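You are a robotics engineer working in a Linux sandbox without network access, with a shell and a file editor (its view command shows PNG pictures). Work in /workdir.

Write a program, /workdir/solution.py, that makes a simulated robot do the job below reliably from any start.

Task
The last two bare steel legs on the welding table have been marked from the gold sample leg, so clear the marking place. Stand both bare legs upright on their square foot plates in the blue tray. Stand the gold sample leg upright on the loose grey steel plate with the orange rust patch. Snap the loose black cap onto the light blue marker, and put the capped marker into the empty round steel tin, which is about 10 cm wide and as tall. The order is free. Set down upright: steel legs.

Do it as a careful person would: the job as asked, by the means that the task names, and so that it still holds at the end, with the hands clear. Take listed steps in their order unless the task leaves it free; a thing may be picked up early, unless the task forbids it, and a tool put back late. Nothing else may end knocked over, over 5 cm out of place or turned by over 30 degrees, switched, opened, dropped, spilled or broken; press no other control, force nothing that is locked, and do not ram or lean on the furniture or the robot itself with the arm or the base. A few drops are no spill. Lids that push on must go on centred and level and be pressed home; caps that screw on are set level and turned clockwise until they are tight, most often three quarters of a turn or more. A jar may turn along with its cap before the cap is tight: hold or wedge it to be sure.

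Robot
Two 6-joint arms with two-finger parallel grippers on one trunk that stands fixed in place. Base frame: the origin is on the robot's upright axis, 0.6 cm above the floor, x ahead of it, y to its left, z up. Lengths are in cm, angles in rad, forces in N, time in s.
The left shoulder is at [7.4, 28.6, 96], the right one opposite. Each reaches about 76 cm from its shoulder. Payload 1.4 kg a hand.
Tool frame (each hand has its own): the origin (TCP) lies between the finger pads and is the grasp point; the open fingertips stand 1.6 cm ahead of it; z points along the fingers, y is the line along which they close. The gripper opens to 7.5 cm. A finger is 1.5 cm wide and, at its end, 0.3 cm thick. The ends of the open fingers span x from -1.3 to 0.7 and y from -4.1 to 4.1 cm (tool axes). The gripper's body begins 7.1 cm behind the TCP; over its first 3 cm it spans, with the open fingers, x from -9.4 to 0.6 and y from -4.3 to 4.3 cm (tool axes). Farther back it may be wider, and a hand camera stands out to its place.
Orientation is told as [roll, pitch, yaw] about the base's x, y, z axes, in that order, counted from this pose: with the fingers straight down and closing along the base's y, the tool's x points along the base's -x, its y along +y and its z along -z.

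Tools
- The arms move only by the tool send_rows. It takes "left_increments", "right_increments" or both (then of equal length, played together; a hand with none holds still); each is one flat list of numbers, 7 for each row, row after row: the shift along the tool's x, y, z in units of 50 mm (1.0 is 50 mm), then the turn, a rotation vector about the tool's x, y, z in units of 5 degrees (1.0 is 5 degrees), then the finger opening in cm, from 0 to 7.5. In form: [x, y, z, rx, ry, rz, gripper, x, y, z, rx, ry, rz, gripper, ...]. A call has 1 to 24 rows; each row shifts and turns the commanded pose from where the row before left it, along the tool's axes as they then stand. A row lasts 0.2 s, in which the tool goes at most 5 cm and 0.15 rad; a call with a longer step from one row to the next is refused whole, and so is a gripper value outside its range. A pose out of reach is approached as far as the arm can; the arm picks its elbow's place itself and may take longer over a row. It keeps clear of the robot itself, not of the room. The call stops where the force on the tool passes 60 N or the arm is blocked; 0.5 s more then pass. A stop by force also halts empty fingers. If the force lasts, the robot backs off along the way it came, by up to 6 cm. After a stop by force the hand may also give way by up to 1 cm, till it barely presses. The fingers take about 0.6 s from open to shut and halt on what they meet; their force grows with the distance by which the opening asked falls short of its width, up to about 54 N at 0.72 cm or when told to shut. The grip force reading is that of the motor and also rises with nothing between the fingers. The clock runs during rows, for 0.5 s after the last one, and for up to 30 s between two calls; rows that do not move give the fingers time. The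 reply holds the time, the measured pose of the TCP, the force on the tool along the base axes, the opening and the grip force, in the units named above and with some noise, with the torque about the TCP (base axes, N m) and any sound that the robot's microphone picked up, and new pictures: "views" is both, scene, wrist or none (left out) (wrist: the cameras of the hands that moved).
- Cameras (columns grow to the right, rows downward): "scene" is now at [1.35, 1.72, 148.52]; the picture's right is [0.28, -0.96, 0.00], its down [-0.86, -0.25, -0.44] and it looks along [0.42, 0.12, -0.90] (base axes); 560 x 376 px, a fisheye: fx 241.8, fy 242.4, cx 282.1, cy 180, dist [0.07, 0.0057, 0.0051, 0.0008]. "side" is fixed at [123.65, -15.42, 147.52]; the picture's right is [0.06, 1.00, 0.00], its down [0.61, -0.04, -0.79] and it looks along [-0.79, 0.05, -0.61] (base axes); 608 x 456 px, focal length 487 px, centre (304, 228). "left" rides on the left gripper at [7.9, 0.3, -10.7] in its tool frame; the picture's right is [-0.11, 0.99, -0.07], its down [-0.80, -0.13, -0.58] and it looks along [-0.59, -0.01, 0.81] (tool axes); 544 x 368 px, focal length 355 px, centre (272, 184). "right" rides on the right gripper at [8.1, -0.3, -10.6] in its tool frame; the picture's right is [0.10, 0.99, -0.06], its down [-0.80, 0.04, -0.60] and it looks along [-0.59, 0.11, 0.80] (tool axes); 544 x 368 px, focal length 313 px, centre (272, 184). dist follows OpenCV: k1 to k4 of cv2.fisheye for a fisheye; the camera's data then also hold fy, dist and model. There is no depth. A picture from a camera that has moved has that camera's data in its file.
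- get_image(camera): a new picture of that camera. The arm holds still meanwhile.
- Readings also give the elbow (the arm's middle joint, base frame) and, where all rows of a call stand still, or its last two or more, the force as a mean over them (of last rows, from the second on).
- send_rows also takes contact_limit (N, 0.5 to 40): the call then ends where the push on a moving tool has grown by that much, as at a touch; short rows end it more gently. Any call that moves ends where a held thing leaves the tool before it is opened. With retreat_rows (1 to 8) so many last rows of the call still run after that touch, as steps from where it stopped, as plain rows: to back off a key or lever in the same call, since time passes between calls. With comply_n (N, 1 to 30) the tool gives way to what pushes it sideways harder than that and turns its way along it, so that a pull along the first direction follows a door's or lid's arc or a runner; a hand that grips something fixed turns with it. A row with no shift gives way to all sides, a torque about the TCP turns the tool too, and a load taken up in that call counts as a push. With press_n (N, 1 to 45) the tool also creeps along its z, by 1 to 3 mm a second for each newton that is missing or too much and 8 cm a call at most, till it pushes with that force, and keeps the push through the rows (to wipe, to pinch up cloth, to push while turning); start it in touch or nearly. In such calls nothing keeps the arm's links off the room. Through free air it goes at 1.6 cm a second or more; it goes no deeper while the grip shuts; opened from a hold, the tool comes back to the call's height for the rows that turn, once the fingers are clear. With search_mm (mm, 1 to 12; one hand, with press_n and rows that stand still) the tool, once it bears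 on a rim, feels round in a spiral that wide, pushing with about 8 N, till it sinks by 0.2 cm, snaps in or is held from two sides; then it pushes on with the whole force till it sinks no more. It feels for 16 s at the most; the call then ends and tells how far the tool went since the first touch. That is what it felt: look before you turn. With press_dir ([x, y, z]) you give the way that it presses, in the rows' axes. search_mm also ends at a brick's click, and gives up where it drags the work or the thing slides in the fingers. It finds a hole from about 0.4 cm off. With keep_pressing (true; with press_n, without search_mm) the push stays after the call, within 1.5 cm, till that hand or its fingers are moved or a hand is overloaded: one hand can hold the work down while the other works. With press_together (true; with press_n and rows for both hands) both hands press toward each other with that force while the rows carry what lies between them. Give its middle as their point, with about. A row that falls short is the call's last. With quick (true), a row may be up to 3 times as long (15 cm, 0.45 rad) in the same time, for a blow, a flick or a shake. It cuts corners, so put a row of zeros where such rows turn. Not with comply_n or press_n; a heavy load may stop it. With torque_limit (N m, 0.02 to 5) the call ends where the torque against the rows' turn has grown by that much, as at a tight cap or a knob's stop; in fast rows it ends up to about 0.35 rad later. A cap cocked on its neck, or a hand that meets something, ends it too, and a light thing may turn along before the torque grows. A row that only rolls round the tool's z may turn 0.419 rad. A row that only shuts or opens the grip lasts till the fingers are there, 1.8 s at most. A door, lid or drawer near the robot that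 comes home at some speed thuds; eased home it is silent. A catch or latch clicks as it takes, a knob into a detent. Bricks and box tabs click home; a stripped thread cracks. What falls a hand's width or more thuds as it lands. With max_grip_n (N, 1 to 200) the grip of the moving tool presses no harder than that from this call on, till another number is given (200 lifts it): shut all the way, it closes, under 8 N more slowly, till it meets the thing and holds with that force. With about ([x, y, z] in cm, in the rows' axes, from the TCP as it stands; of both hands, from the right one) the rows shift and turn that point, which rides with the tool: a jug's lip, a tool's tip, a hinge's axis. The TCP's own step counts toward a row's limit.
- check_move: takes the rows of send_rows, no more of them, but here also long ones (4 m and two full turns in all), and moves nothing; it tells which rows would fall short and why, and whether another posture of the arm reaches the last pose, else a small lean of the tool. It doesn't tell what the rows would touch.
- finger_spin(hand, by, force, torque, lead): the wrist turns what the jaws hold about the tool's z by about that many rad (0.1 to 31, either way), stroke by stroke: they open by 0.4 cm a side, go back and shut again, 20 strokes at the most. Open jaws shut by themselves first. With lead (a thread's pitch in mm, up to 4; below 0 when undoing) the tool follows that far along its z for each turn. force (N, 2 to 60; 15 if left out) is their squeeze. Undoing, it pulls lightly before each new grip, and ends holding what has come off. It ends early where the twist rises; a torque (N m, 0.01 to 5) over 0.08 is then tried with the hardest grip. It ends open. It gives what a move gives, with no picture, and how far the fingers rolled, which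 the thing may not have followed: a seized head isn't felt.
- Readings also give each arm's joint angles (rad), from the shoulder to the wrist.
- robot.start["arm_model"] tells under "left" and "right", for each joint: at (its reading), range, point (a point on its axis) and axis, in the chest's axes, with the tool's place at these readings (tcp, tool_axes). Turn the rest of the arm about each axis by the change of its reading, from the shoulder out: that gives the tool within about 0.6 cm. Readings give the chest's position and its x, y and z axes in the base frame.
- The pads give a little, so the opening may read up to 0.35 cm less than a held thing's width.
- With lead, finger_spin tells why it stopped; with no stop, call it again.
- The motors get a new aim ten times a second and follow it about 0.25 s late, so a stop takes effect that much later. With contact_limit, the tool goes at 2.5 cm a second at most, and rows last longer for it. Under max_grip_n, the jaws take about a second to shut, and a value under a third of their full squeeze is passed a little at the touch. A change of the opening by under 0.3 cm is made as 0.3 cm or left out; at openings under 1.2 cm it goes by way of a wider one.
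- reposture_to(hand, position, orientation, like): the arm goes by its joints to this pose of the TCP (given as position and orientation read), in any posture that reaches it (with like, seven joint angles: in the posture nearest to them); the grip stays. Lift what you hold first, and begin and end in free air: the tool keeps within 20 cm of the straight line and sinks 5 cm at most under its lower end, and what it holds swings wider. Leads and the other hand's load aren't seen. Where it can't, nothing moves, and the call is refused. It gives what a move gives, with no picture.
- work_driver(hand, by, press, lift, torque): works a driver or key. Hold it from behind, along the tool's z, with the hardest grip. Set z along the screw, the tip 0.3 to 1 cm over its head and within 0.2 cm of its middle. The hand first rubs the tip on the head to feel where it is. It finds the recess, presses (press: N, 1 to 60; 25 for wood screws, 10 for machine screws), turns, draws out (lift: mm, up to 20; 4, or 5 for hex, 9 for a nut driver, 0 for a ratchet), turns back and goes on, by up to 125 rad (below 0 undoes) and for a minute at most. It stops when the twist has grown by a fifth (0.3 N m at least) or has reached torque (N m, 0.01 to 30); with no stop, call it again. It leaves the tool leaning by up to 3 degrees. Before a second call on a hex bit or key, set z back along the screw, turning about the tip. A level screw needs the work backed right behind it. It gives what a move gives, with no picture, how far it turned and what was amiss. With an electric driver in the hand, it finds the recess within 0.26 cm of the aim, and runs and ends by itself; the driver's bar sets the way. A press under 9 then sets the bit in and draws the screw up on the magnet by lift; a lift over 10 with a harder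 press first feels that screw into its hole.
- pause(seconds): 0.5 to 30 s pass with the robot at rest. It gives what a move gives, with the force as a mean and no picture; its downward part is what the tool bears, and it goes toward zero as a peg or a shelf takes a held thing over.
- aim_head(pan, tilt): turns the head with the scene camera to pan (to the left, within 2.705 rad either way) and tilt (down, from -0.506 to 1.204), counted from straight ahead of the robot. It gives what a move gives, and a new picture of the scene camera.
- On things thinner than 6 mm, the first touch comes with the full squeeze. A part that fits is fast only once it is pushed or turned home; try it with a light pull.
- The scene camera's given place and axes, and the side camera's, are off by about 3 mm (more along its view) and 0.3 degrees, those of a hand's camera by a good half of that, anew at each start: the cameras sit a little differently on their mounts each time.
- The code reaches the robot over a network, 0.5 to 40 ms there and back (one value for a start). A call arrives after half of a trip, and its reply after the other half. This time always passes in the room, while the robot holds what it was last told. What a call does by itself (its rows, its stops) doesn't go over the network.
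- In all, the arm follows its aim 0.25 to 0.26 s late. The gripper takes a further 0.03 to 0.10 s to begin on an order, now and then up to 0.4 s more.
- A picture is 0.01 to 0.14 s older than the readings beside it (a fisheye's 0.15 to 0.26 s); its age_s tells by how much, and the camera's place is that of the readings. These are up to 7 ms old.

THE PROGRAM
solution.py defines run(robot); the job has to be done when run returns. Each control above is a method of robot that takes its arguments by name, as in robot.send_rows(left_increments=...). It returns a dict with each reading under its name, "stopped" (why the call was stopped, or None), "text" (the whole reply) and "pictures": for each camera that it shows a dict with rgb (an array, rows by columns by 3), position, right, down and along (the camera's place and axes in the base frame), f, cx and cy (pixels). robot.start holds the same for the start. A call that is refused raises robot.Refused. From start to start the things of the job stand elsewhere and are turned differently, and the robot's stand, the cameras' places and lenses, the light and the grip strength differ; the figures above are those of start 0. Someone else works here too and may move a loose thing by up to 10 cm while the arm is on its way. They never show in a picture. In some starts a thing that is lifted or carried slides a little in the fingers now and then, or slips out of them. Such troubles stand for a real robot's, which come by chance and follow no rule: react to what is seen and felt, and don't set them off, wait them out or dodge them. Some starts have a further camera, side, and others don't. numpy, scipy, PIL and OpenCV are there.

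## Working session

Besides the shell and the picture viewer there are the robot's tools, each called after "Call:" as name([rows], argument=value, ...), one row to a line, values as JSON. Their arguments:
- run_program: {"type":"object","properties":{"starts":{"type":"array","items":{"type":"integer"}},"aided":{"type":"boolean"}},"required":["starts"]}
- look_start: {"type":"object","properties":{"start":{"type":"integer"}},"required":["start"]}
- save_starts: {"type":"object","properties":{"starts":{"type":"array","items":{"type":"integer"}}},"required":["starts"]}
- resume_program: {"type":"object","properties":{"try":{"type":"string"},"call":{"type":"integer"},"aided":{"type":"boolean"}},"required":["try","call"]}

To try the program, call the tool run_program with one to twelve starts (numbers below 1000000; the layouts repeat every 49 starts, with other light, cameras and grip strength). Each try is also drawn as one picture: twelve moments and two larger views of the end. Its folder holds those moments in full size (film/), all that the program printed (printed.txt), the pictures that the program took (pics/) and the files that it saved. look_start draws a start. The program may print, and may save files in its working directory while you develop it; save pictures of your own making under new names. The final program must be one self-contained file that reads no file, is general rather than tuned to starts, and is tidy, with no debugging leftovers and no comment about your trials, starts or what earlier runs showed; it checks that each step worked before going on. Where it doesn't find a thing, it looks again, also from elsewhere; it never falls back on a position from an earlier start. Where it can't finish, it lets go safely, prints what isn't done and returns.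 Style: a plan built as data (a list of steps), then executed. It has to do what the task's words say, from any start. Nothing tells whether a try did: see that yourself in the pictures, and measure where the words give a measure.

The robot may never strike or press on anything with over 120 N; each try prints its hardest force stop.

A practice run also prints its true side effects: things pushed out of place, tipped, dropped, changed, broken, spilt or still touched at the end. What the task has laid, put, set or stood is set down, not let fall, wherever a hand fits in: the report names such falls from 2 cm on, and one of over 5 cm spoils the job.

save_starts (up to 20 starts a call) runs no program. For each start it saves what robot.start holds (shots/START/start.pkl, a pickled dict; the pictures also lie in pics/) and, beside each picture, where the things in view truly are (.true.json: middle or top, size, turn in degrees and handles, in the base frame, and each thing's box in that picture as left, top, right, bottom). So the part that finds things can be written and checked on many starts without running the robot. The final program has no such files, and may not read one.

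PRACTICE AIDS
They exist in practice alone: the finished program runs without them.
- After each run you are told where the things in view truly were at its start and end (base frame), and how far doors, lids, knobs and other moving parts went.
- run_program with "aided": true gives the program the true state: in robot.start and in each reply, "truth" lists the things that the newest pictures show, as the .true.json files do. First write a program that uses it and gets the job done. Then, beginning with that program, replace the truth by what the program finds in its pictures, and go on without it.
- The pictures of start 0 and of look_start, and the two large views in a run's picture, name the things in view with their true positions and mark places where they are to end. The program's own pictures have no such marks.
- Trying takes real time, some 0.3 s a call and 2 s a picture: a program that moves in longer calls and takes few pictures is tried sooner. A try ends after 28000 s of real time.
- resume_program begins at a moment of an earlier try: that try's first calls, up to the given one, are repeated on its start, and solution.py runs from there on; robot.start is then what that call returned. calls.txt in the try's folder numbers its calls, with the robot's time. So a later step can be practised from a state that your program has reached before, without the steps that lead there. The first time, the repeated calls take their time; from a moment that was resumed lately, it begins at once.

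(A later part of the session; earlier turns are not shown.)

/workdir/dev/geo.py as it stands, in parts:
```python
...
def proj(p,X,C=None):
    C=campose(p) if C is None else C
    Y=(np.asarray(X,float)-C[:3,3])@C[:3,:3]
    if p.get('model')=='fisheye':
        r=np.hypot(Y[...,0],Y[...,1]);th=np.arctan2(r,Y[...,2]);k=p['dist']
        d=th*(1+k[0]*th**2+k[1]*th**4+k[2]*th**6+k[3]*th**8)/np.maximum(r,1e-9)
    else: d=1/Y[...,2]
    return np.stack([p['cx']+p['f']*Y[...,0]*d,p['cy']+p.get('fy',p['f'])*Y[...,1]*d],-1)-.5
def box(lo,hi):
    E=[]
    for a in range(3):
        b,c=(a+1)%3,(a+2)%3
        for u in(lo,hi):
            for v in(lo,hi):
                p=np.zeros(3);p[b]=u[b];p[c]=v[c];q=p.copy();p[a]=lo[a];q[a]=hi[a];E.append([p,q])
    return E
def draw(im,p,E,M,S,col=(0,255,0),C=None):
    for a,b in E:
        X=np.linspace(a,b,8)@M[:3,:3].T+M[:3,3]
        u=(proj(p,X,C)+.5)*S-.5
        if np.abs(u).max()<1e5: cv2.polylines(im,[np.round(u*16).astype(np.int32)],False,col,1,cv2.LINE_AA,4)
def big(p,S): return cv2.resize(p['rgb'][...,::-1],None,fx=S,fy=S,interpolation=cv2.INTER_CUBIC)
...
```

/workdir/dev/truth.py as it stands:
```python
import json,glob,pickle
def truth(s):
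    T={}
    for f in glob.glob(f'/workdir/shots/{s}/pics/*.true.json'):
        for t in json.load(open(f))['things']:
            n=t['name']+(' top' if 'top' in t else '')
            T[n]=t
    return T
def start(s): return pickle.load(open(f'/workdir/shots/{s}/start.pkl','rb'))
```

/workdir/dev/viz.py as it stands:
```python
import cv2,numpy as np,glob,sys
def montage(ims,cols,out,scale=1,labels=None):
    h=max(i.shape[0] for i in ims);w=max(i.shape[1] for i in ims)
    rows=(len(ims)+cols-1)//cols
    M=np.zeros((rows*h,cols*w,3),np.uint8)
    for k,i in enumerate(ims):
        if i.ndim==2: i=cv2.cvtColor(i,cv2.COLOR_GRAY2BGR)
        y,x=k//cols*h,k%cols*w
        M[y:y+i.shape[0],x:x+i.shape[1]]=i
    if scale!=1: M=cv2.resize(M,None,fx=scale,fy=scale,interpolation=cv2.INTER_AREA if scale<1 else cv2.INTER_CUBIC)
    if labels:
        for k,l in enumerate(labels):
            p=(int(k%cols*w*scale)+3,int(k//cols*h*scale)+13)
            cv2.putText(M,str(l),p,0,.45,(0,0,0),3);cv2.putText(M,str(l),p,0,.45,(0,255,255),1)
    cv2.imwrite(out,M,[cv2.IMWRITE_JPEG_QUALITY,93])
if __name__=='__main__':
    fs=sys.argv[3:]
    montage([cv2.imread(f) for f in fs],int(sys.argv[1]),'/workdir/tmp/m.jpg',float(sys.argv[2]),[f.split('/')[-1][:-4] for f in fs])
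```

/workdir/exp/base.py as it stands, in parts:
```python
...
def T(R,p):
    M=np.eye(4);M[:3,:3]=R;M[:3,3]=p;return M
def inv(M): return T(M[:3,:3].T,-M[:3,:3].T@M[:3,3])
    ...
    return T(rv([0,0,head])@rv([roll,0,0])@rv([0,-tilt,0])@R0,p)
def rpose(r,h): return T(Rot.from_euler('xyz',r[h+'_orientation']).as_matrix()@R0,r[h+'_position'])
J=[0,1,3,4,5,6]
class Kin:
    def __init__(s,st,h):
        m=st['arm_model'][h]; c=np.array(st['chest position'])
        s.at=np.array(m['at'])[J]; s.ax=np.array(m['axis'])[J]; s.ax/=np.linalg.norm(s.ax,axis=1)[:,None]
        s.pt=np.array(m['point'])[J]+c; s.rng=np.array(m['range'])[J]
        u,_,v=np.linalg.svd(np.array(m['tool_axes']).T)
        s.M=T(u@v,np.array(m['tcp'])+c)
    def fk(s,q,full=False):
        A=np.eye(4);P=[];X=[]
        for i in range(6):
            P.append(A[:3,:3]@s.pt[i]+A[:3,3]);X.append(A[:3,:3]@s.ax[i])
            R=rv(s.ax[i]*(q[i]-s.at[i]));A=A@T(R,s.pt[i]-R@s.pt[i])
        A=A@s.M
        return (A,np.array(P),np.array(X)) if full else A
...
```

View /workdir/tmp/m.jpg

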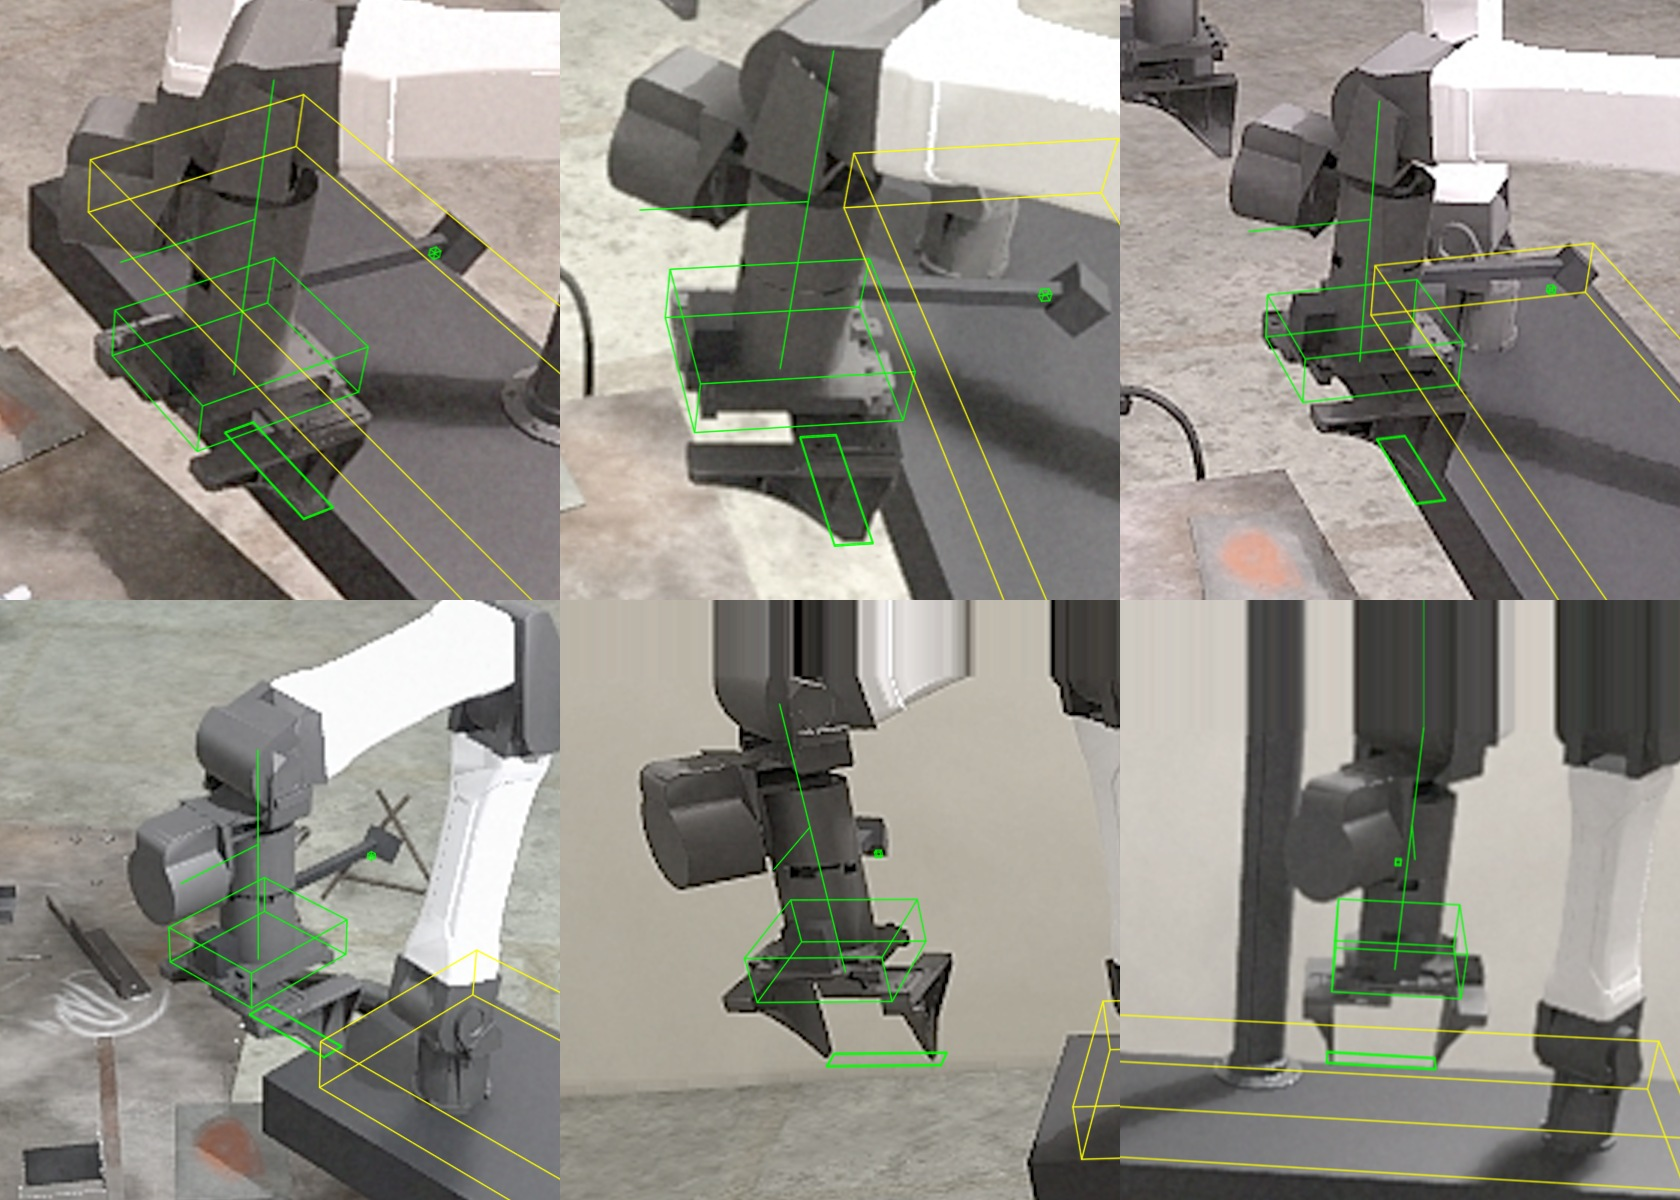

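```bash
cd /workdir; mkdir -p src; python3 - <<'E'
import sys; sys.path.insert(0,'dev')
from geo import *
from truth import *
d=start(0);p=d['pictures']['side'];s=d['pictures']['scene']
def f(v):
    x0,x1,w,z1,z0=v
    return np.r_[(proj(p,[[x1,-w,z1],[x1,w,z1],[x0,-w,z1],[x0,w,z1],[x1,-w,z0],[x1,w,z0]])-[[170,156],[507,146],[183,121],[482,116],[173,184],[501,174]]).ravel(),
      (proj(s,[[x0,-w,z1],[x0,w,z1]])-[[437,359],[99,275]]).ravel()]
r=least_squares(f,[-8,13,40,89,84]);print(r.x,r.fun)
E
cat > src/10_geometry.py <<'E'


# ---------------------------------------------------------------- geometry

def turn(vector):
    """Rotation matrix of a rotation vector."""
    return cv2.Rodrigues(np.array(vector, float))[0]


def turn_vector(rotation):
    return Rotation.from_matrix(rotation).as_rotvec()


def frame(place=(0, 0, 0), rotation=None):
    pose = np.eye(4)
    pose[:3, 3] = place
    if rotation is not None:
        pose[:3, :3] = rotation
    return pose


def flat(x, y, z, yaw):
    return frame((x, y, z), turn((0, 0, yaw)))


def yaw_of(pose):
    return np.arctan2(pose[..., 1, 0], pose[..., 0, 0])


def shifted(pose, shift):
    """The pose moved along the base axes."""
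    pose = pose.copy()
    pose[..., :3, 3] += shift
    return pose


def apply(pose, points):
    """Points (n, 3) carried by one pose or by a stack of poses."""
    return np.asarray(points) @ np.swapaxes(pose[..., :3, :3], -1, -2) + pose[..., None, :3, 3]


def unit(vectors):
    return vectors / np.maximum(norm(vectors, axis=-1, keepdims=True), 1e-9)


def dot(a, b):
    return (a * b).sum(-1)


def wrap(angle, period=2 * np.pi):
    return (angle + period / 2) % period - period / 2


def apart(a, b):
    """Distance and angle between two poses."""
    return norm(a[:3, 3] - b[:3, 3]), norm(turn_vector(a[:3, :3].T @ b[:3, :3]))


def blend(a, b, part):
    """The pose that lies this part of the way from a to b."""
    vector = turn_vector(a[:3, :3].T @ b[:3, :3])
    return frame(a[:3, 3] + part * (b[:3, 3] - a[:3, 3]), a[:3, :3] @ turn(part * vector))


def straight(a, b, step):
    """Poses after a, up to b, at most step cm (and step / 30 rad) apart."""
    distance, angle = apart(a, b)
    count = int(max(distance, 30 * angle) / step) + 1
    return np.array([blend(a, b, (i + 1) / count) for i in range(count)])


def grid(*axes):
    return np.stack(np.meshgrid(*axes, indexing="ij"), -1).reshape(-1, len(axes))


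def span(reach, step):
    return step * np.arange(-round(reach / step), round(reach / step) + 1)


def hand_pose(place, heading, tilt=0.0, lean=0.0):
    """Fingers down, then tilted toward the heading and leant to its left."""
    rotation = turn((0, 0, heading)) @ turn((lean, 0, 0)) @ turn((0, -tilt, 0))
    return frame(place, rotation @ FINGERS_DOWN)


def read_pose(reading, side):
    rotation = Rotation.from_euler("xyz", reading[side + "_orientation"]).as_matrix()
    return frame(reading[side + "_position"], rotation @ FINGERS_DOWN)


class Kinematics:
    """Closed-form kinematics of an arm. Its angles are azimuth, shoulder, elbow,
    wrist pitch, wrist swing and roll; the methods also take stacks."""

    def __init__(self, start, side):
        model = start["arm_model"][side]
        real = norm(model["axis"], axis=1) > 0.5
        axes, points = np.array(model["axis"])[real], np.array(model["point"])[real]
        points = points + start["chest position"]
        tool = frame(np.add(model["tcp"], start["chest position"]),
                     Rotation.from_matrix(np.transpose(model["tool_axes"])).as_matrix())
        wrist = points[5] + dot(points[4] - points[5], axes[5]) * axes[5]
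        self.base = np.array([*points[0, :2], points[1, 2]])
        self.offset = norm(points[1] - self.base)
        self.upper, self.fore = norm(np.diff(points[1:4], axis=0), axis=1)
        self.neck = norm(wrist - points[3])
        self.wrist = apply(inv(tool), [wrist])[0]
        now = self.angles(tool)
        across = np.array([-np.sin(now[0]), np.cos(now[0]), 0])
        own_axes = [UP, across, across, across, np.cross(wrist - points[3], across), tool[:3, 2]]
        travel = (np.array(model["range"]) - np.array(model["at"])[:, None])[real]
        self.limits = np.sort(now[:, None] + np.sign(dot(axes, own_axes))[:, None] * travel)

    def angles(self, pose):
        """Angles for a tool pose; out of reach, the elbow's angle is 0."""
        along = pose[..., :3, 2]
        wrist = pose[..., :3, :3] @ self.wrist + pose[..., :3, 3] - self.base
        azimuth = np.arctan2(wrist[..., 1], wrist[..., 0])
        out = unit(wrist * (1, 1, 0))
        across = np.cross(UP, out)
        neck = unit(along - dot(along, across)[..., None] * across)
        hinge = np.cross(neck, across)
        roll = np.arctan2(-dot(hinge, pose[..., :3, 1]), dot(hinge, pose[..., :3, 0]))
        chord = wrist - self.neck * neck - self.offset * out
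        cosine = (dot(chord, chord) - self.upper ** 2 - self.fore ** 2) / (2 * self.upper * self.fore)
        elbow = np.arccos(np.clip(cosine, -1, 1))
        shoulder = (np.arctan2(dot(chord, out), chord[..., 2])
                    - np.arctan2(self.fore * np.sin(elbow), self.upper + self.fore * np.cos(elbow)))
        pitch = wrap(np.arctan2(dot(neck, out), neck[..., 2]) - shoulder - elbow)
        swing = np.arcsin(np.clip(dot(along, across), -1, 1))
        return np.stack([azimuth, shoulder, elbow, pitch, swing, wrap(roll + np.pi)], -1)

    def chain(self, angles):
        """Shoulder, elbow, pitch joint and wrist points, the swing axis and the tool pose."""
        azimuth, shoulder, elbow, pitch, swing, roll = np.moveaxis(np.asarray(angles), -1, 0)[..., None]
        out = np.concatenate([np.cos(azimuth), np.sin(azimuth), 0 * azimuth], -1)
        across = np.cross(UP, out)
        points, slope = [self.base + self.offset * out], 0
        for length, bend in ((self.upper, shoulder), (self.fore, elbow), (self.neck, pitch)):
            slope = slope + bend
            link = np.sin(slope) * out + np.cos(slope) * UP
            points.append(points[-1] + length * link)
        hinge = np.cross(link, across)
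        z = np.cos(swing) * link + np.sin(swing) * across
        x = -np.cos(roll) * hinge - np.sin(roll) * np.cross(z, hinge)
        pose = np.zeros(z.shape[:-1] + (4, 4))
        pose[..., :3, :3] = np.stack([x, np.cross(z, x), z], -1)
        pose[..., :3, 3] = points[-1] - pose[..., :3, :3] @ self.wrist
        pose[..., 3, 3] = 1
        return points, hinge, pose

    def pose(self, angles):
        return self.chain(angles)[2]

    def margin(self, angles):
        """How far the tightest joint is from its limit; below 0 the pose can't be had."""
        return np.minimum(angles - self.limits[:, 0], self.limits[:, 1] - angles).min(-1)
E
cat > src/00_head.py <<'E'
"""Clear the marking place: legs into the tray and onto the plate, capped marker into the tin."""

from dataclasses import dataclass, field

import cv2
import numpy as np
from numpy.linalg import inv, norm
from scipy import ndimage
from scipy.spatial.transform import Rotation

SIDES = ("left", "right")
UP = np.array([0.0, 0.0, 1.0])
FINGERS_DOWN = np.diag([-1.0, 1.0, -1.0])
E
cat > dev/load.py <<'E'
import glob,sys,pickle,time,json,os
sys.path.insert(0,'/workdir/dev')
for _f in sorted(glob.glob('/workdir/src/*.py')): exec(compile(open(_f).read(),_f,'exec'))
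from viz import montage
from truth import truth,start
np.set_printoptions(precision=2,suppress=True,linewidth=200)
E
python3 - <<'E'
exec(open('/workdir/dev/load.py').read())
import geo
d=start(0)
for h in SIDES:
    K=Kinematics(d,h);K0=geo.Kin(d,h)
    print(K.base,K.offset,K.upper,K.fore,K.neck,K.wrist,K.limits.T,K.angles(read_pose(d,h)))
    rng=np.random.default_rng(0)
    for i in range(4):
        q=K0.at+rng.uniform(-.6,.6,6);M=K0.fk(q);a=K.angles(M)
        print(np.round(apart(K.pose(a),M),3),round(K.margin(a),3),np.minimum(q-K0.rng[:,0],K0.rng[:,1]-q).min().round(3))
E
```

```text
[-9.656 11.696 44.95  85.507 76.72 ] [-6.679 -0.787 -0.503 -0.534 -7.283 -2.129 -3.051 -4.727 -3.882  0.136 -2.642 -0.104  4.071  7.237 23.339 -1.026]
[ 6.01 30.   96.02] 2.0012246250733576 26.396852085049833 25.224769572783018 7.405707937004354 [ -4.399  -0.004 -16.628] [[-3.02  -1.536 -0.205 -1.295 -1.536 -2.06 ]
 [ 2.583  2.059  2.814  1.776  1.536  2.059]] [-0.796  0.36   1.052  1.726  0.004 -0.793]
[0. 0.] 0.631 0.63
[0. 0.] -0.472 -0.472
[0. 0.] 0.44 0.439
[0. 0.] 0.501 0.501
[  6.01 -30.    96.02] 2.0032224040280715 26.40468708392509 25.22314215160355 7.403758920472451 [ -4.4     0.    -16.628] [[-2.583 -1.536 -0.205 -1.296 -1.536 -2.06 ]
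 [ 3.019  2.059  2.815  1.776  1.536  2.059]] [-0.741  0.065  1.422  1.649 -0.014 -0.734]
[0. 0.] 0.707 0.707
[0. 0.] -0.395 -0.395
[0. 0.] 0.516 0.516
[0. 0.] 0.578 0.578
```

```bash
cd /workdir; sed -i 's|^\(        self.limits = np.sort.*\)$|\1\n        self.limits[2, 0] = 0.15|' src/10_geometry.py; python3 - <<'E'
import sys; sys.path.insert(0,'dev')
from geo import *
from truth import *
p=start(0)['pictures']['side'];p2=start(27)['pictures']['side'];p3=start(11)['pictures']['side'];s=start(5)['pictures']['scene']
def f(v):
    x0,x1,w,z1,z0=v
    return np.r_[(proj(p,[[x1,-w,z1],[x1,w,z1],[x0,-w,z1],[x0,w,z1],[x1,-w,z0],[x1,w,z0]])-[[170,156],[507,146],[183,121],[482,116],[173,184],[501,174]]).ravel(),
      (proj(p2,[[x1,-w,z1],[x0,-w,z1]])-[[315,200],[324,126]]).ravel(),(proj(p3,[[x1,-w,z1]])-[[302,182]]).ravel(),(proj(s,[[x0,-w,z1],[x0,w,z1]])-[[441,323],[94,340]]).ravel()]
r=least_squares(f,[-8,13,40,89,84],loss='soft_l1');print(r.x,r.fun)
E
```

```text
[-6.739 16.1   43.111 86.184 79.489] [-2.677  5.377 -0.212  5.538 -2.684 -0.027 -5.291 -2.515 -1.211  0.105 -0.674 -0.115  0.026 -8.221 14.967 -0.316 -0.315 -2.717 -0.51   0.06   1.662 -2.792]
```

```bash
cd /workdir; python3 - <<'E'
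import sys; sys.path.insert(0,'dev')
from geo import *
from truth import *
o=[]
for s,c in [(0,'side'),(27,'side'),(5,'scene'),(27,'scene')]:
    p=start(s)['pictures'][c];im=big(p,1);im=(255*(im/255.)**.6).astype(np.uint8)
    E=[]
    for a,b in box([-10,-42,83.3],[16,42,89.3]):
        q=np.linspace(a,b,4);E+=list(zip(q,q[1:]))
    draw(im,p,E,np.eye(4),1,(0,255,255));o.append(im[:376])
montage(o,2,'tmp/m.jpg')
E
```

```text
(no output)
```

View /workdir/tmp/m.jpg

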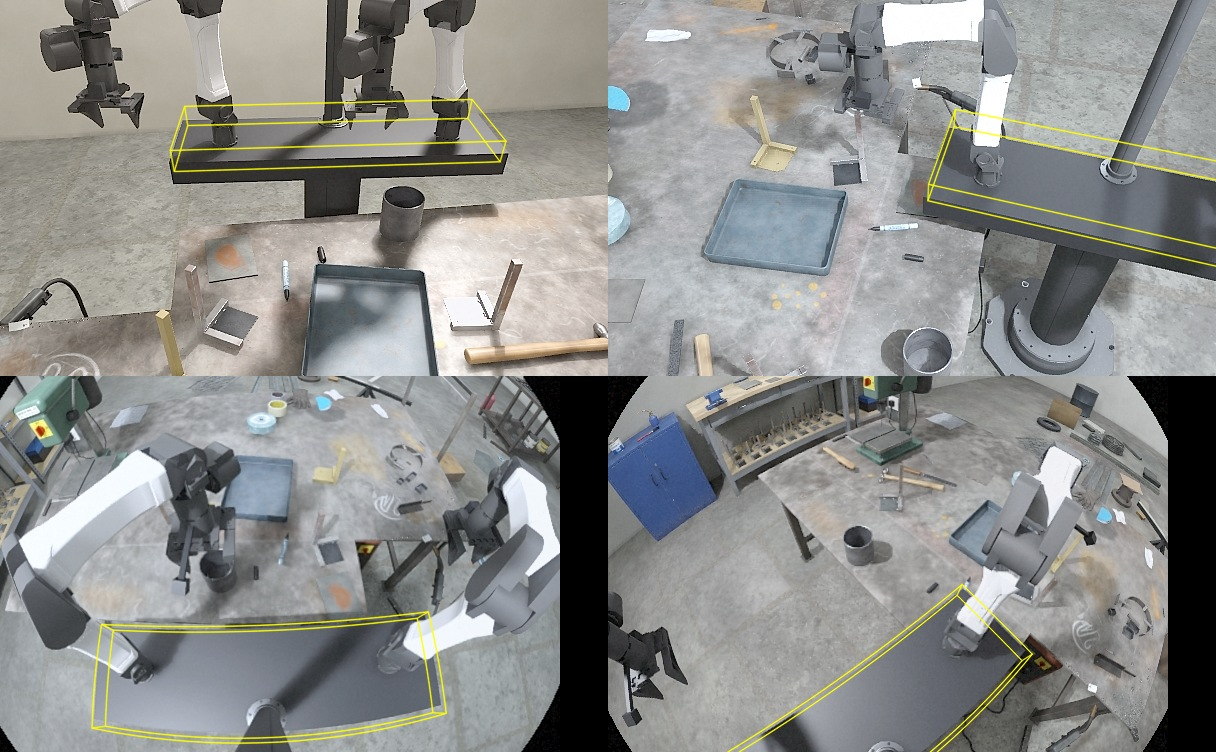

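```bash
cd /workdir; cat >> dev/load.py <<'E'
def jac(K,a):
    M=K.pose(a);o=[]
    for i in range(6):
        b=a.copy();b[i]+=1e-4;N=K.pose(b)
        o.append(np.r_[(N-M)[:3,3]/100,turn_vector(N[:3,:3]@M[:3,:3].T)]/1e-4)
    return np.array(o).T
E
python3 - <<'E'
exec(open('/workdir/dev/load.py').read())
L=pickle.load(open('runs/004_start0/log.pkl','rb'))
K=Kinematics(L[0][2],'left');E=[];Tq=[]
for n,k,r in L[1:]:
    if n!='send_rows':continue
    a=K.angles(read_pose(r,'left'));c=K.angles(k['cmd']['left'])
    E.append(c-a);Tq.append(jac(K,a).T@np.r_[r['left_force'],r['left_wrist_torque']])
E=np.array(E);Tq=np.array(Tq)
for e,t in list(zip(E,Tq))[10::2]: print((e*1000).round(0),t)
for j in range(6): print(j,np.polyfit(E[:,j],Tq[:,j],1),np.corrcoef(E[:,j],Tq[:,j])[0,1])
E
```

```text
[-2.  8. -6.  0.  0. -0.] [-0.09  0.06  0.21  0.16 -0.03 -0.08]
[ -5. -19.   8.  -5.   0.  -7.] [ 0.5  -0.74 -1.87 -1.7   0.18 -0.15]
[ -3. -16.   2.  -3.   0.  -5.] [-0.01 -1.2  -2.54 -2.17 -0.04 -0.27]
[ -1. -18.   3.  -3.  -1.  -1.] [-0.26  0.55  0.12 -0.19 -0.06 -0.04]
[ -0. -18.   7.  -6.   0.  -0.] [ 0.21 -0.94 -2.09 -1.81  0.05 -0.21]
[  4. -16.   4.  -3.  -1.   4.] [ 0.05 -1.05 -2.88 -2.54 -0.03 -0.38]
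[  2. -11.  -6.   1.  -1.   2.] [-0.19  0.86  0.92  0.51 -0.04  0.02]
[ 0. -5. -7.  2.  0. -2.] [-0.41  1.06  1.24  0.71 -0.08  0.09]
[-2.  3. -9.  2.  0. -4.] [0.08 0.41 0.86 0.72 0.04 0.13]
[ -5.  15. -12.   7.  -0.  -7.] [-0.03  1.15  2.29  1.9   0.05  0.33]
[-4.  9. -4.  2. -0. -6.] [0.27 1.23 2.11 1.66 0.21 0.29]
[-4.  8. -9.  8. -0. -6.] [0.13 0.89 1.5  1.17 0.14 0.25]
[-4.  4. -4.  4. -1. -6.] [0.2  0.13 0.11 0.04 0.09 0.04]
[-4. -6. -4.  0.  0. -5.] [-0.1   0.72  0.89  0.57 -0.01  0.09]
[ -4. -14.  -1.  -0.   0.  -6.] [-0.28  1.04  0.73  0.19  0.01  0.09]
[ -4. -12.   3.  -6.   0.  -6.] [0.13 0.42 0.27 0.02 0.07 0.04]
[-5. -7.  2. -5.  0. -7.] [ 0.71 -0.73 -1.96 -1.8   0.22 -0.21]
[-4. -5.  6. -9. -1. -6.] [-0.1  -0.04 -0.24 -0.24 -0.03  0.01]
[-4.  3.  4. -4. -0. -6.] [ 0.16 -0.88 -1.02 -0.63  0.01 -0.04]
[-3. 14.  3. -4. -0. -6.] [ 0.13 -0.73 -0.21  0.21 -0.    0.07]
0 [-30.99   0.02] -0.2946351978798699
1 [30.95  0.31] 0.4382687190540289
2 [-202.49   -0.03] -0.8222247183214936
3 [185.26   0.21] 0.6764265229304646
4 [23.26  0.06] 0.274782455434799
5 [-22.64  -0.03] -0.45161711368845053
```

```bash
cd /workdir; cat > exp/bot2.py <<'E'

import pickle,time
np.set_printoptions(precision=2,suppress=True,linewidth=200)
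class Bot:
    def __init__(s,robot):
        s.r=robot;s.last=robot.start;s.log=[('start',{},robot.start)]
        s.kin={h:Kinematics(robot.start,h) for h in SIDES}
        s.cmd={h:read_pose(s.last,h) for h in SIDES}; s.grip={h:7.5 for h in SIDES}
        s.truth={};s.note(robot.start)
    def note(s,r):
        for t in r.get('truth',[]) or []:
            if 'centre' in t or t['name'] not in s.truth: s.truth[t['name']]=t
    def call(s,n,**k):
        r=getattr(s.r,n)(**k);s.log.append((n,dict(k,cmd={h:s.cmd[h].copy() for h in s.cmd}),r));s.note(r)
        s.last={**s.last,**r}
        if r.get('stopped'): print('STOP',r['stopped'])
        return r
    def pose(s,h): return read_pose(s.last,h)
    def q(s,h): return s.kin[h].angles(s.pose(h))
    def rows(s,h,path):
        out=[]
        for G in path:
            D=inv(s.cmd[h])@G;s.cmd[h]=G
            out+=list(D[:3,3]/5)+list(turn_vector(D[:3,:3])/np.radians(5))+[s.grip[h]]
        return [float(x) for x in out]
    def send(s,paths,views=None,**k):
        n=len(next(iter(paths.values())))
        for i in range(0,n,24):
            kk=dict(k)
            if views and i+24>=n: kk['views']=views
            r=s.call('send_rows',**{h+'_increments':s.rows(h,p[i:i+24]) for h,p in paths.items()},**kk)
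            if r['stopped']: break
        return r
    def line(s,h,G,step=3,still=0,**k): return s.send({h:list(straight(s.cmd[h],G,step))+[G]*still},**k)
    def joint(s,h,G,still=0,**k):
        K=s.kin[h];q0=K.angles(s.cmd[h]);q1=K.angles(G)
        if K.margin(q1)<.02: print('unreachable',h,G[:3,3]);return None
        for n in range(1,100):
            P=K.pose(np.linspace(q0,q1,n+1))
            if all(apart(a,b)[0]<4 and apart(a,b)[1]<.13 for a,b in zip(P,P[1:])): break
        return s.send({h:list(P[1:])+[P[-1]]*still},**k)
    def show(s,h,tag=''):
        A=s.pose(h);C=s.cmd[h]
        print(tag,h,'t',s.last['time'],'at',A[:3,3],'err',A[:3,3]-C[:3,3],(1000*(s.q(h)-s.kin[h].angles(C))).round(),'F',s.last[h+'_force'],'gap',s.last[h+'_finger_gap'])
    def save(s): pickle.dump(s.log,open('log.pkl','wb'))
def run(robot):
    b=Bot(robot)
    try: go(b)
    finally: b.save()
E
cat > exp/e2.py <<'E'
def go(b):
    rng=np.random.default_rng(1)
    b.joint('left',hand_pose([36,10,92],0))
    b.joint('right',hand_pose([36,-10,99],np.pi/2,.75),views='wrist')
    b.grip['left']=1.5;b.line('left',b.cmd['left'],still=3);b.call('get_image',camera='right')
    b.grip['left']=7.5;b.joint('left',hand_pose([36,14,92],-np.pi/2));b.call('get_image',camera='right')
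    b.joint('right',hand_pose([25,-45,100],-.6))
    h='left';K=b.kin[h]
    for name in ['plain','d1','d2','d3','kick']:
        rng=np.random.default_rng(1);E=[]
        for i in range(6):
            G=hand_pose(np.array([36,4,88])+rng.uniform(-1,1,3)*(2 if i%2 else .4),-np.pi/2,.5);q=K.angles(G)
            b.joint(h,G)
            D=np.array([5,14,9,8,8,7])*1e-3
            if name=='d1': b.send({h:list(K.pose(q+np.outer([(-1)**i*(2-1.5*i/12) for i in range(12)]+[0],D)))})
            if name=='d2': b.send({h:list(K.pose(q+np.outer([(-1)**(i//2)*(1.6-1.1*i/22) for i in range(22)]+[0],D)))})
            if name=='d3': b.send({h:list(K.pose(q+np.outer([(-1)**i*(2-1.5*i/22) for i in range(22)]+[0],D*[1,1,-1,1,1,1])))})
            if name=='kick':
                k=D*.7
                for it in range(6):
                    e=q-b.q(h);sg=np.sign(e)*(abs(e)>.0015)
                    print('   ',(e*1000).round(),(k*1000).round())
                    b.send({h:list(K.pose(q+np.outer([1,1,1,0],sg*k)))})
                    k=np.maximum(k+sg*(q-b.q(h))*.8,0)
            b.show(h,name)
    z=b.truth['marker']['centre'][2]-.65
    c=(np.array(b.truth['marker']['centre'])+b.truth['rusty plate']['centre'])/2
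    c=np.array(b.truth['rusty plate']['centre']);z+=.5
    b.joint('left',hand_pose([30,30,100],0))
    h='right';b.grip[h]=2
    for tilt in (0,.5):
        b.joint(h,hand_pose([c[0],c[1],z+22],0,0))
        b.line(h,hand_pose([c[0],c[1],z+5],0,tilt));b.show(h)
        for dz in [3,2.5,2,1.5,1,.5,0,-.5,-1,-2,3,5]:
            b.line(h,hand_pose([c[0],c[1],z+dz],0,tilt),step=1,still=2);b.show(h,f'{dz} {z:.2f}')
    A=b.cmd[h]
    r=b.line(h,shifted(A,[0,0,-8]),step=.5,contact_limit=5);b.show(h,'contact');print(r['text'])
    b.line(h,b.cmd[h],still=2);b.show(h,'rest')
    b.line(h,shifted(b.cmd[h],[0,0,5]),still=2);b.show(h,'up5')
E
cat src/00*.py src/10*.py exp/bot2.py exp/e2.py > solution.py
```

```text
(no output)
```

Call:
run_program(starts=[3,4], aided=true)

```text
start 3: the program ran to its end; ended at 213 s after 123 calls; force stops 0; side effects: none; picture: runs/005_start3/film.png
truly, at the start (base frame, cm): fresh steel leg middle [62.1, -25.8, 81.8], turned 20.0 degrees; blue steel tray top [73.6, -1.8, 73.2], turned 118.0 degrees; marked steel leg middle [54.4, 34.8, 81.8], turned 76.0 degrees; gold sample leg middle [74.1, -32.1, 81.8], turned -108.0 degrees; rusty plate middle [36.1, -17.0, 73.2], turned -42.0 degrees; marker middle [43.4, 0.0, 73.6], turned -75.0 degrees; quench tin middle [27.0, 15.8, 77.9], turned -28.0 degrees; marker cap middle [35.7, 5.5, 73.6], turned -91.0 degrees; tape scrap middle [47.1, -58.8, 73.1], its own corners [[45.4, -57.5, 72.9], [46.5, -60.9, 73.4], [48.8, -60.1, 73.4], [47.7, -56.7, 72.9]], 100% lying open
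truly, at the end (base frame, cm): fresh steel leg middle [62.1, -25.8, 81.8], turned 20.0 degrees; blue steel tray top [73.6, -1.8, 73.2], turned 118.0 degrees; marked steel leg middle [54.4, 34.8, 81.8], turned 76.0 degrees; gold sample leg middle [74.1, -32.1, 81.8], turned -108.0 degrees; rusty plate middle [38.8, -16.2, 73.2], turned -47.0 degrees; marker middle [43.4, 0.0, 73.6], turned -75.0 degrees; quench tin middle [27.0, 15.8, 77.9], turned -28.0 degrees; marker cap middle [35.7, 5.5, 73.6], turned -91.0 degrees; blue steel tray middle [73.6, -1.8, 74.9], turned 118.0 degrees; tape scrap middle [47.1, -58.8, 73.1], its own corners [[45.4, -57.5, 72.9], [46.5, -60.9, 73.4], [48.8, -60.1, 73.4], [47.7, -56.7, 72.9]], 100% lying open
truly, parts that move: torch trigger slides from 0 (shut) to 5 (open) mm: -0 at the start, -0 to -0 on the way, -0 at the end
 [ -3. -28.  -7.  27.   9.  -1.] F [-2.3, -1.0, 8.0] gap 2.02
0.5 73.45 right t 199.2 at [ 37.1  -16.51  75.24] err [1.   0.49 1.29] [  0. -36.  -8.   1.  -1.  -1.] F [-3.0, -2.1, 9.6] gap 2.02
0 73.45 right t 200.3 at [ 37.7  -16.31  75.22] err [1.6  0.69 1.77] [  2. -46. -12. -10.  -9.  -3.] F [-3.4, -2.3, 11.7] gap 2.02
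-0.5 73.45 right t 201.5 at [ 38.29 -16.2   75.17] err [2.19 0.8  2.22] [  1. -55. -11. -27. -17.  -5.] F [-5.2, -1.5, 15.4] gap 2.04
-1 73.45 right t 202.6 at [ 38.93 -16.07  75.15] err [2.83 0.93 2.7 ] [  0. -64. -11. -46. -25.  -7.] F [-5.9, -2.7, 16.9] gap 2.04
-2 73.45 right t 203.9 at [ 40.5  -15.58  75.09] err [4.4  1.42 3.64] [ -0. -71. -22. -89. -39. -11.] F [-4.7, -1.6, 18.2] gap 2.04
3 73.45 right t 206.1 at [ 36.27 -17.08  76.27] err [ 0.17 -0.08 -0.18] [-2. 11. -5. -6. -3. -8.] F [1.8, 1.1, -1.7] gap 2.02
5 73.45 right t 207.6 at [ 35.84 -17.26  78.  ] err [-0.26 -0.26 -0.45] [-2. 12.  5. -4. -1. -8.] F [0.0, 0.1, -3.5] gap 2.02
STOP stopped in row 9 (right hand): the force on the tool changed by as much as was asked; the commanded pose now lies on the row's line, as far along as the tool got
contact right t 210.0 at [ 36.4  -16.88  75.36] err [0.3  0.12 4.91] [   2. -198.   -9.  201.   -4.   -3.] F [0.9, -0.5, 0.0] gap 2.02
time: 210.0
left_position: [29.95, 29.84, 99.7]
left_orientation: [-0.005, 0.012, -0.014]
left_force: [0.9, 0.1, 0.3]
left_wrist_torque: [0.01, -0.01, 0.0]
left_finger_gap: 7.48
left_grip_force: 0.1
left_joint angles: [0.005, 0.054, 0.0, 1.705, 1.395, 1.566, -0.009]
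left_elbow: [9.41, 30.01, 122.42]
right_position: [36.4, -16.88, 75.36]
right_orientation: [-0.002, -0.508, 0.003]
right_force: [0.9, -0.5, 0.0]
right_wrist_torque: [-0.03, -0.06, -0.02]
right_finger_gap: 2.02
right_grip_force: 0.4
right_joint angles: [0.466, 0.419, 0.0, 2.41, -0.15, 1.791, 0.41]
right_elbow: [17.4, -24.32, 120.1]
right joints allow a turn about the tool's z of: [1.571, -2.618]
chest position: [0.02, 0.02, 95.98]
chest axes: [[1.0, 0.0, 0.0], [0.0, 1.0, 0.0], [0.0, 0.0, 1.0]]
head pan, tilt: [0.236, 1.201]
stopped in row 9 (right hand): the force on the tool changed by as much as was asked; the commanded pose now lies on the row's line, as far along as the tool got
rest right t 211.2 at [ 36.41 -16.89  75.37] err [0.31 0.11 4.92] [   1. -199.  -10.  201.   -4.   -3.] F [2.4, 0.3, 0.2] gap 2.02
up5 right t 212.5 at [ 35.8  -17.17  79.85] err [-0.3  -0.17  4.4 ] [   1. -164.  -36.  210.   -2.   -5.] F [0.7, 0.7, -2.3] gap 2.02

start 4: the program ran to its end; ended at 209 s after 123 calls; force stops 0; side effects: none; picture: runs/005_start4/film.png
truly, at the start (base frame, cm): fresh steel leg middle [57.0, -33.6, 81.9], turned -83.0 degrees; blue steel tray top [69.7, 3.8, 73.2], turned 93.0 degrees; marked steel leg middle [39.8, 33.7, 81.9], turned 111.0 degrees; gold sample leg middle [70.4, -31.7, 81.9], turned -53.0 degrees; rusty plate middle [40.1, -21.9, 73.2], turned -157.0 degrees; marker middle [43.0, -11.2, 73.6], turned -95.0 degrees; quench tin middle [24.9, 20.4, 78.0], turned -111.0 degrees; marker cap middle [33.6, -1.0, 73.7], turned -85.0 degrees; tape scrap middle [51.6, -63.8, 73.2], its own corners [[49.7, -62.7, 73.0], [51.2, -65.9, 73.5], [53.4, -64.9, 73.5], [51.9, -61.7, 73.0]], 100% lying open
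truly, at the end (base frame, cm): fresh steel leg middle [57.0, -33.6, 81.9], turned -83.0 degrees; blue steel tray top [69.7, 3.8, 73.2], turned 93.0 degrees; marked steel leg middle [39.8, 33.7, 81.9], turned 111.0 degrees; gold sample leg middle [70.4, -31.7, 81.9], turned -53.0 degrees; rusty plate middle [43.8, -21.0, 73.2], turned -156.0 degrees; marker middle [43.0, -11.2, 73.6], turned -95.0 degrees; quench tin middle [24.9, 20.4, 78.0], turned -111.0 degrees; marker cap middle [33.6, -1.0, 73.7], turned -85.0 degrees; blue steel tray middle [69.7, 3.8, 75.0], turned 93.0 degrees; tape scrap middle [51.6, -63.8, 73.2], its own corners [[49.7, -62.7, 73.0], [51.2, -65.9, 73.5], [53.4, -64.9, 73.5], [51.9, -61.7, 73.0]], 100% lying open; electrode stub middle [68.9, -54.8, 73.2], turned -116.0 degrees
.   2.] F [-5.3, -1.9, 12.9] gap 1.95
0.5 73.45 right t 196.2 at [ 40.24 -21.76  75.74] err [0.14 0.14 1.79] [ -0. -65.  -6.  63.   6.   1.] F [-7.8, -2.0, 18.5] gap 1.95
0 73.45 right t 197.3 at [ 41.47 -21.46  75.77] err [1.37 0.44 2.32] [ -1. -68.  -7.  15.   5.   1.] F [-7.6, -2.5, 19.2] gap 1.95
-0.5 73.45 right t 198.4 at [ 41.5  -21.43  75.73] err [1.4  0.47 2.78] [ -0. -85.  -8.  31.   6.   1.] F [-9.7, -3.1, 24.1] gap 1.95
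-1 73.45 right t 199.5 at [ 42.99 -21.    75.76] err [2.89 0.9  3.31] [  1. -80. -17. -23.   5.   1.] F [-7.0, -2.2, 21.2] gap 1.95
-2 73.45 right t 200.8 at [ 44.61 -20.68  75.79] err [4.51 1.22 4.34] [  1. -89. -22. -75.  -2.   1.] F [-7.2, -1.9, 22.4] gap 1.95
3 73.45 right t 202.9 at [ 40.39 -21.84  76.18] err [ 0.29  0.06 -0.27] [  0.  15.  -5. -16.  -3.   6.] F [4.4, 0.0, -2.7] gap 1.98
5 73.45 right t 204.5 at [ 39.82 -21.98  77.92] err [-0.28 -0.08 -0.53] [  1.  13.   8. -12.  -3.   5.] F [-0.1, 0.5, -2.0] gap 1.98
STOP stopped in row 8 (right hand): the force on the tool changed by as much as was asked; the commanded pose now lies on the row's line, as far along as the tool got
contact right t 206.6 at [ 40.32 -21.9   76.02] err [0.22 0.   5.57] [  -1. -212.   -3.  206.   -2.    5.] F [-3.2, -1.1, 1.8] gap 1.98
time: 206.6
left_position: [30.02, 29.83, 99.64]
left_orientation: [-0.007, 0.007, -0.014]
left_force: [-1.2, -0.5, 0.5]
left_wrist_torque: [-0.02, -0.03, -0.03]
left_finger_gap: 7.46
left_grip_force: 0.0
left_joint angles: [0.003, 0.052, 0.0, 1.707, 1.389, 1.564, -0.01]
left_elbow: [9.4, 29.99, 122.39]
right_position: [40.32, -21.9, 76.02]
right_orientation: [0.004, -0.51, -0.009]
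right_force: [-3.2, -1.1, 1.8]
right_wrist_torque: [-0.05, -0.07, -0.04]
right_finger_gap: 1.98
right_grip_force: 0.0
right_joint angles: [0.264, 0.438, 0.0, 2.337, -0.127, 1.7, 0.237]
right_elbow: [18.79, -26.59, 119.91]
right joints allow a turn about the tool's z of: [1.92, -2.443]
chest position: [-0.0, -0.01, 96.0]
chest axes: [[1.0, 0.0, 0.0], [0.0, 1.0, 0.0], [0.0, 0.0, 1.0]]
head pan, tilt: [0.161, 0.988]
stopped in row 8 (right hand): the force on the tool changed by as much as was asked; the commanded pose now lies on the row's line, as far along as the tool got
rest right t 207.7 at [ 40.3  -21.86  76.03] err [0.2  0.04 5.58] [   1. -213.   -3.  206.   -4.    5.] F [-0.7, -0.7, 0.8] gap 1.98
up5 right t 209.0 at [ 39.79 -22.04  80.5 ] err [-0.31 -0.14  5.05] [  -0. -172.  -44.  229.   -3.    3.] F [0.0, -0.4, -1.8] gap 1.98
```

```bash
cd /workdir; grep -E '^(plain|d1|d2|d3|kick)' runs/005_start3/printed.txt | sed 's/ t .*err/ /; s/ F .*//' > tmp/a;  grep -E '^(plain|d1|d2|d3|kick)' runs/005_start4/printed.txt | sed 's/ t .*err/ /; s/ F .*//' >tmp/b; paste tmp/a tmp/b | sed 's/left//g; s/\. / /g; s/  */ /g'; grep '^    ' runs/005_start3/printed.txt | head -12; grep ' 73.45 ' runs/005_start3/printed.txt | head -17 | sed 's/73.45 right t [0-9.]*//; s/gap.*//'; python3 dev/viz.py 3 1 $(ls runs/005_start3/pics/*right.png | tail -3)
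```

```text
plain [ 0.1 0.15 -0.36] [ 2 13 -7 6 5 3.]	plain [ 0.11 0.22 -0.23] [ 2 7 -4 5 10 3.]
plain [0.05 0.04 0.21] [-2 -9 6 -6 8 -3.]	plain [0.17 0.09 0.38] [ -0 -13 4 -4 11 1.]
plain [ 0.06 0.17 -0.57] [ 2 17 -3 2 5 2.]	plain [ 0.09 0.18 -0.42] [ 1 14 -6 6 9 5.]
plain [ 0.17 0.09 -0.31] [ 4 15 -8 4 -1 7.]	plain [ 0.05 0.07 -0.31] [-0 12 -5 3 5 4.]
plain [-0.14 0.03 0.05] [-3 -7 8 -4 3 -3.]	plain [-0.16 -0.01 0.19] [ -6 -14 12 -8 9 -4.]
plain [-0.11 0.22 0.01] [ 4 -5 5 5 -3 4.]	plain [-0.17 0.29 0.16] [ 3 -13 12 3 0 6.]
d1 [-0.03 0.01 -0.15] [ 1 7 -5 5 -2 -3.]	d1 [ 0.1 -0.09 0.03] [-0 2 -4 -1 -1 2.]
d1 [ 0.1 -0.02 -0.08] [ 1 8 -9 6 0 1.]	d1 [-0.05 0 -0.02] [-3 -2 4 -4 6 -6.]
d1 [-0.14 0.02 -0.11] [-1 3 -1 5 -0 -0.]	d1 [ 0.08 -0.04 -0.09] [ 0 5 -3 -1 1 1.]
d1 [-0.08 0.06 -0.13] [ 1 3 2 1 -3 -1.]	d1 [-0.01 -0.04 -0.13] [-2 5 -1 -1 2 -2.]
d1 [-0.01 -0.09 -0.16] [-2 8 -4 1 -0 -6.]	d1 [-0.08 0.09 -0.1 ] [ 0 -0 4 0 1 2.]
d1 [-0.2 0.03 -0.21] [-1 1 7 -3 -3 -1.]	d1 [-0.11 0.08 -0.04] [-1 1 -2 8 2 0.]
d2 [-0.09 0.02 -0.13] [-2 3 0 3 1 3.]	d2 [-0.09 0.08 -0.06] [-0 -0 1 3 2 -0.]
d2 [ 0.07 0.04 -0.09] [ 2 3 -2 1 -1 5.]	d2 [-0.01 0.05 0.05] [ 2 0 -2 5 -3 -0.]
d2 [-0.07 -0.01 -0.19] [ 0 6 -2 3 -3 -1.]	d2 [-0.08 0.01 -0.06] [-1 3 -3 7 -2 5.]
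d2 [-0.08 -0.07 -0 ] [-3 3 -5 6 0 -2.]	d2 [-0.03 0.11 -0.12] [1 2 1 2 1 1.]
d2 [-0.14 0.16 -0.16] [ 3 3 2 6 -4 5.]	d2 [-0.1 0.07 -0.13] [ 0 3 0 4 -0 -1.]
d2 [-0.12 -0.06 -0.05] [-2 1 0 1 -2 -2.]	d2 [-0.17 0.06 -0.06] [-2 -1 3 4 1 -1.]
d3 [-0.19 0.06 -0.18] [ 0 4 0 6 -4 -0.]	d3 [ 0.04 0.07 -0.15] [ 2 6 -3 3 -1 2.]
d3 [-0.04 -0.06 -0.14] [-1 9 -9 9 -3 3.]	d3 [ 0.01 0.01 -0.12] [ 1 5 -3 2 -2 1.]
d3 [-0.11 0.13 -0.16] [ 2 5 -3 10 -1 2.]	d3 [-0.03 -0.01 -0.06] [ 1 3 -2 3 -4 3.]
d3 [-0.1 -0.05 -0.15] [-2 4 -0 1 -3 2.]	d3 [ 0.05 -0.05 0.01] [-1 2 -4 1 2 -3.]
d3 [-0.11 0.01 -0.17] [ 0 4 0 3 -4 5.]	d3 [ 0.02 -0.01 -0 ] [ 1 4 -6 6 -1 -1.]
d3 [-0.09 0.01 -0.01] [-1 -0 1 3 -1 1.]	d3 [-0.05 0 -0.01] [-0 2 -3 5 -1 -2.]
kick [-0.03 -0.04 -0.02] [-1 0 1 -1 -1 1.]	kick [ 0 -0.02 0.06] [ 0 -1 -2 2 -1 1.]
kick [-0.02 -0.05 -0.03] [-0 2 -2 1 -3 2.]	kick [0.08 0 0.04] [ 1 0 -1 -1 0 0.]
kick [-0.17 0.03 -0.14] [-1 2 2 3 -1 -0.]	kick [ 0.03 -0.03 0.05] [-0 -1 -1 -1 0 0.]
kick [-0.05 0.05 0.04] [-0 -0 -2 6 1 -0.]	kick [-0.03 0.06 -0.03] [ 0 -1 3 -1 1 1.]
kick [-0.15 0.05 -0.03] [-0 -1 2 4 -2 2.]	kick [-0.03 -0.08 0.05] [ 1 -1 1 -2 -8 0.]
kick [-0.06 0.01 0.02] [ 0 -1 1 1 -2 1.]	kick [-0.09 0.07 0.03] [ 0 1 -4 10 -0 1.]
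    [  7. -14.   6.   2.  -3.   3.] [ 3. 10.  6.  6.  6.  5.]
    [ 4. -6.  4. -3. -4. -0.] [ 7. 14. 10.  3.  9.  5.]
    [ 0. -0. -2. -1.  1.  2.] [ 7. 15.  8.  4.  8.  5.]
    [-1. -0.  1. -4.  2. -4.] [ 7. 15.  8.  4.  8.  1.]
    [-2. -1.  1. -2.  0.  1.] [ 7. 15.  8.  6.  8.  0.]
    [ 1. -0. -1.  1.  1. -1.] [ 6. 15.  8.  5.  8.  0.]
    [  2.  13. -11.   6.  -0.  -0.] [ 3. 10.  6.  6.  6.  5.]
    [ 1.  2. -0. -5. -0. -2.] [ 5. 12.  6.  1.  6.  5.]
    [ 0. -3.  1. -5.  2. -1.] [5. 9. 6. 5. 6. 6.]
    [ 0. -2. -2. -2.  3. -0.] [ 5. 11.  6.  7.  8.  6.]
    [ 2. -2.  2.  1.  0. -2.] [ 5. 12.  5.  6.  8.  6.]
    [ 2. -2.  3. -2. -0.  1.] [ 6. 14.  7.  6.  8.  5.]
3  at [ 36.39 -16.74  76.94] err [0.29 0.26 0.49] [  3. -14.  -3.   2.   2.   3.] F [0.1, 0.2, 2.3] 
2.5  at [ 36.27 -16.77  76.38] err [0.17 0.23 0.43] [  3. -13.  -1.   2.   3.   3.] F [-0.2, 0.1, 1.6] 
2  at [ 36.31 -16.75  75.87] err [0.21 0.25 0.42] [  3. -11.  -5.   5.   1.   5.] F [0.0, 0.3, 1.6] 
1.5  at [ 36.35 -16.8   75.37] err [0.25 0.2  0.42] [  2. -13.  -1.   0.   2.   3.] F [-0.8, 0.5, 2.2] 
1  at [ 36.36 -16.78  75.01] err [0.26 0.22 0.56] [  2. -16.  -3.   6.   3.   3.] F [-1.3, 1.0, 4.0] 
0.5  at [ 36.36 -16.77  74.98] err [0.26 0.23 1.03] [  2. -28.  -5.  21.   3.   2.] F [-1.4, 0.3, 6.3] 
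0  at [ 36.37 -16.76  74.93] err [0.27 0.24 1.48] [  1. -41.  -6.  33.   5.   1.] F [-0.7, 0.3, 8.3] 
-0.5  at [ 36.36 -16.74  74.89] err [0.26 0.26 1.94] [  1. -53.  -8.  48.   7.   1.] F [-3.6, -1.7, 12.5] 
-1  at [ 36.33 -16.7   74.87] err [0.23 0.3  2.42] [  2. -65. -11.  66.   9.  -0.] F [-4.5, -1.7, 15.6] 
-2  at [ 36.35 -16.72  74.81] err [0.25 0.28 3.36] [ -1. -86. -20. 104.  12.  -1.] F [-4.5, -1.4, 21.1] 
3  at [ 36.08 -16.81  76.12] err [-0.02  0.19 -0.33] [-0. 11. -1. -9. 12. -2.] F [3.4, 1.4, -1.9] 
5  at [ 35.65 -16.99  77.96] err [-0.45  0.01 -0.49] [-0. 13.  6. -2. 12. -3.] F [-0.2, 0.1, -3.3] 
3  at [ 36.4  -16.81  76.81] err [0.3  0.19 0.36] [-3. -8. -9.  8.  9. -1.] F [1.1, -0.3, 1.8] 
2.5  at [ 36.35 -16.83  76.28] err [0.25 0.17 0.33] [-3. -8. -7.  8.  9. -3.] F [0.5, -0.8, 2.0] 
2  at [ 36.38 -16.83  75.78] err [0.28 0.17 0.33] [-4. -8. -8.  8. 10. -3.] F [1.3, -1.0, 1.7] 
1.5  at [ 36.34 -16.82  75.33] err [0.24 0.18 0.38] [ -3. -11.  -7.  10.   9.  -2.] F [1.3, -0.4, 1.9] 
1  at [ 36.34 -16.84  75.26] err [0.24 0.16 0.81] [ -3. -28.  -7.  27.   9.  -1.] F [-2.3, -1.0, 8.0] 
```

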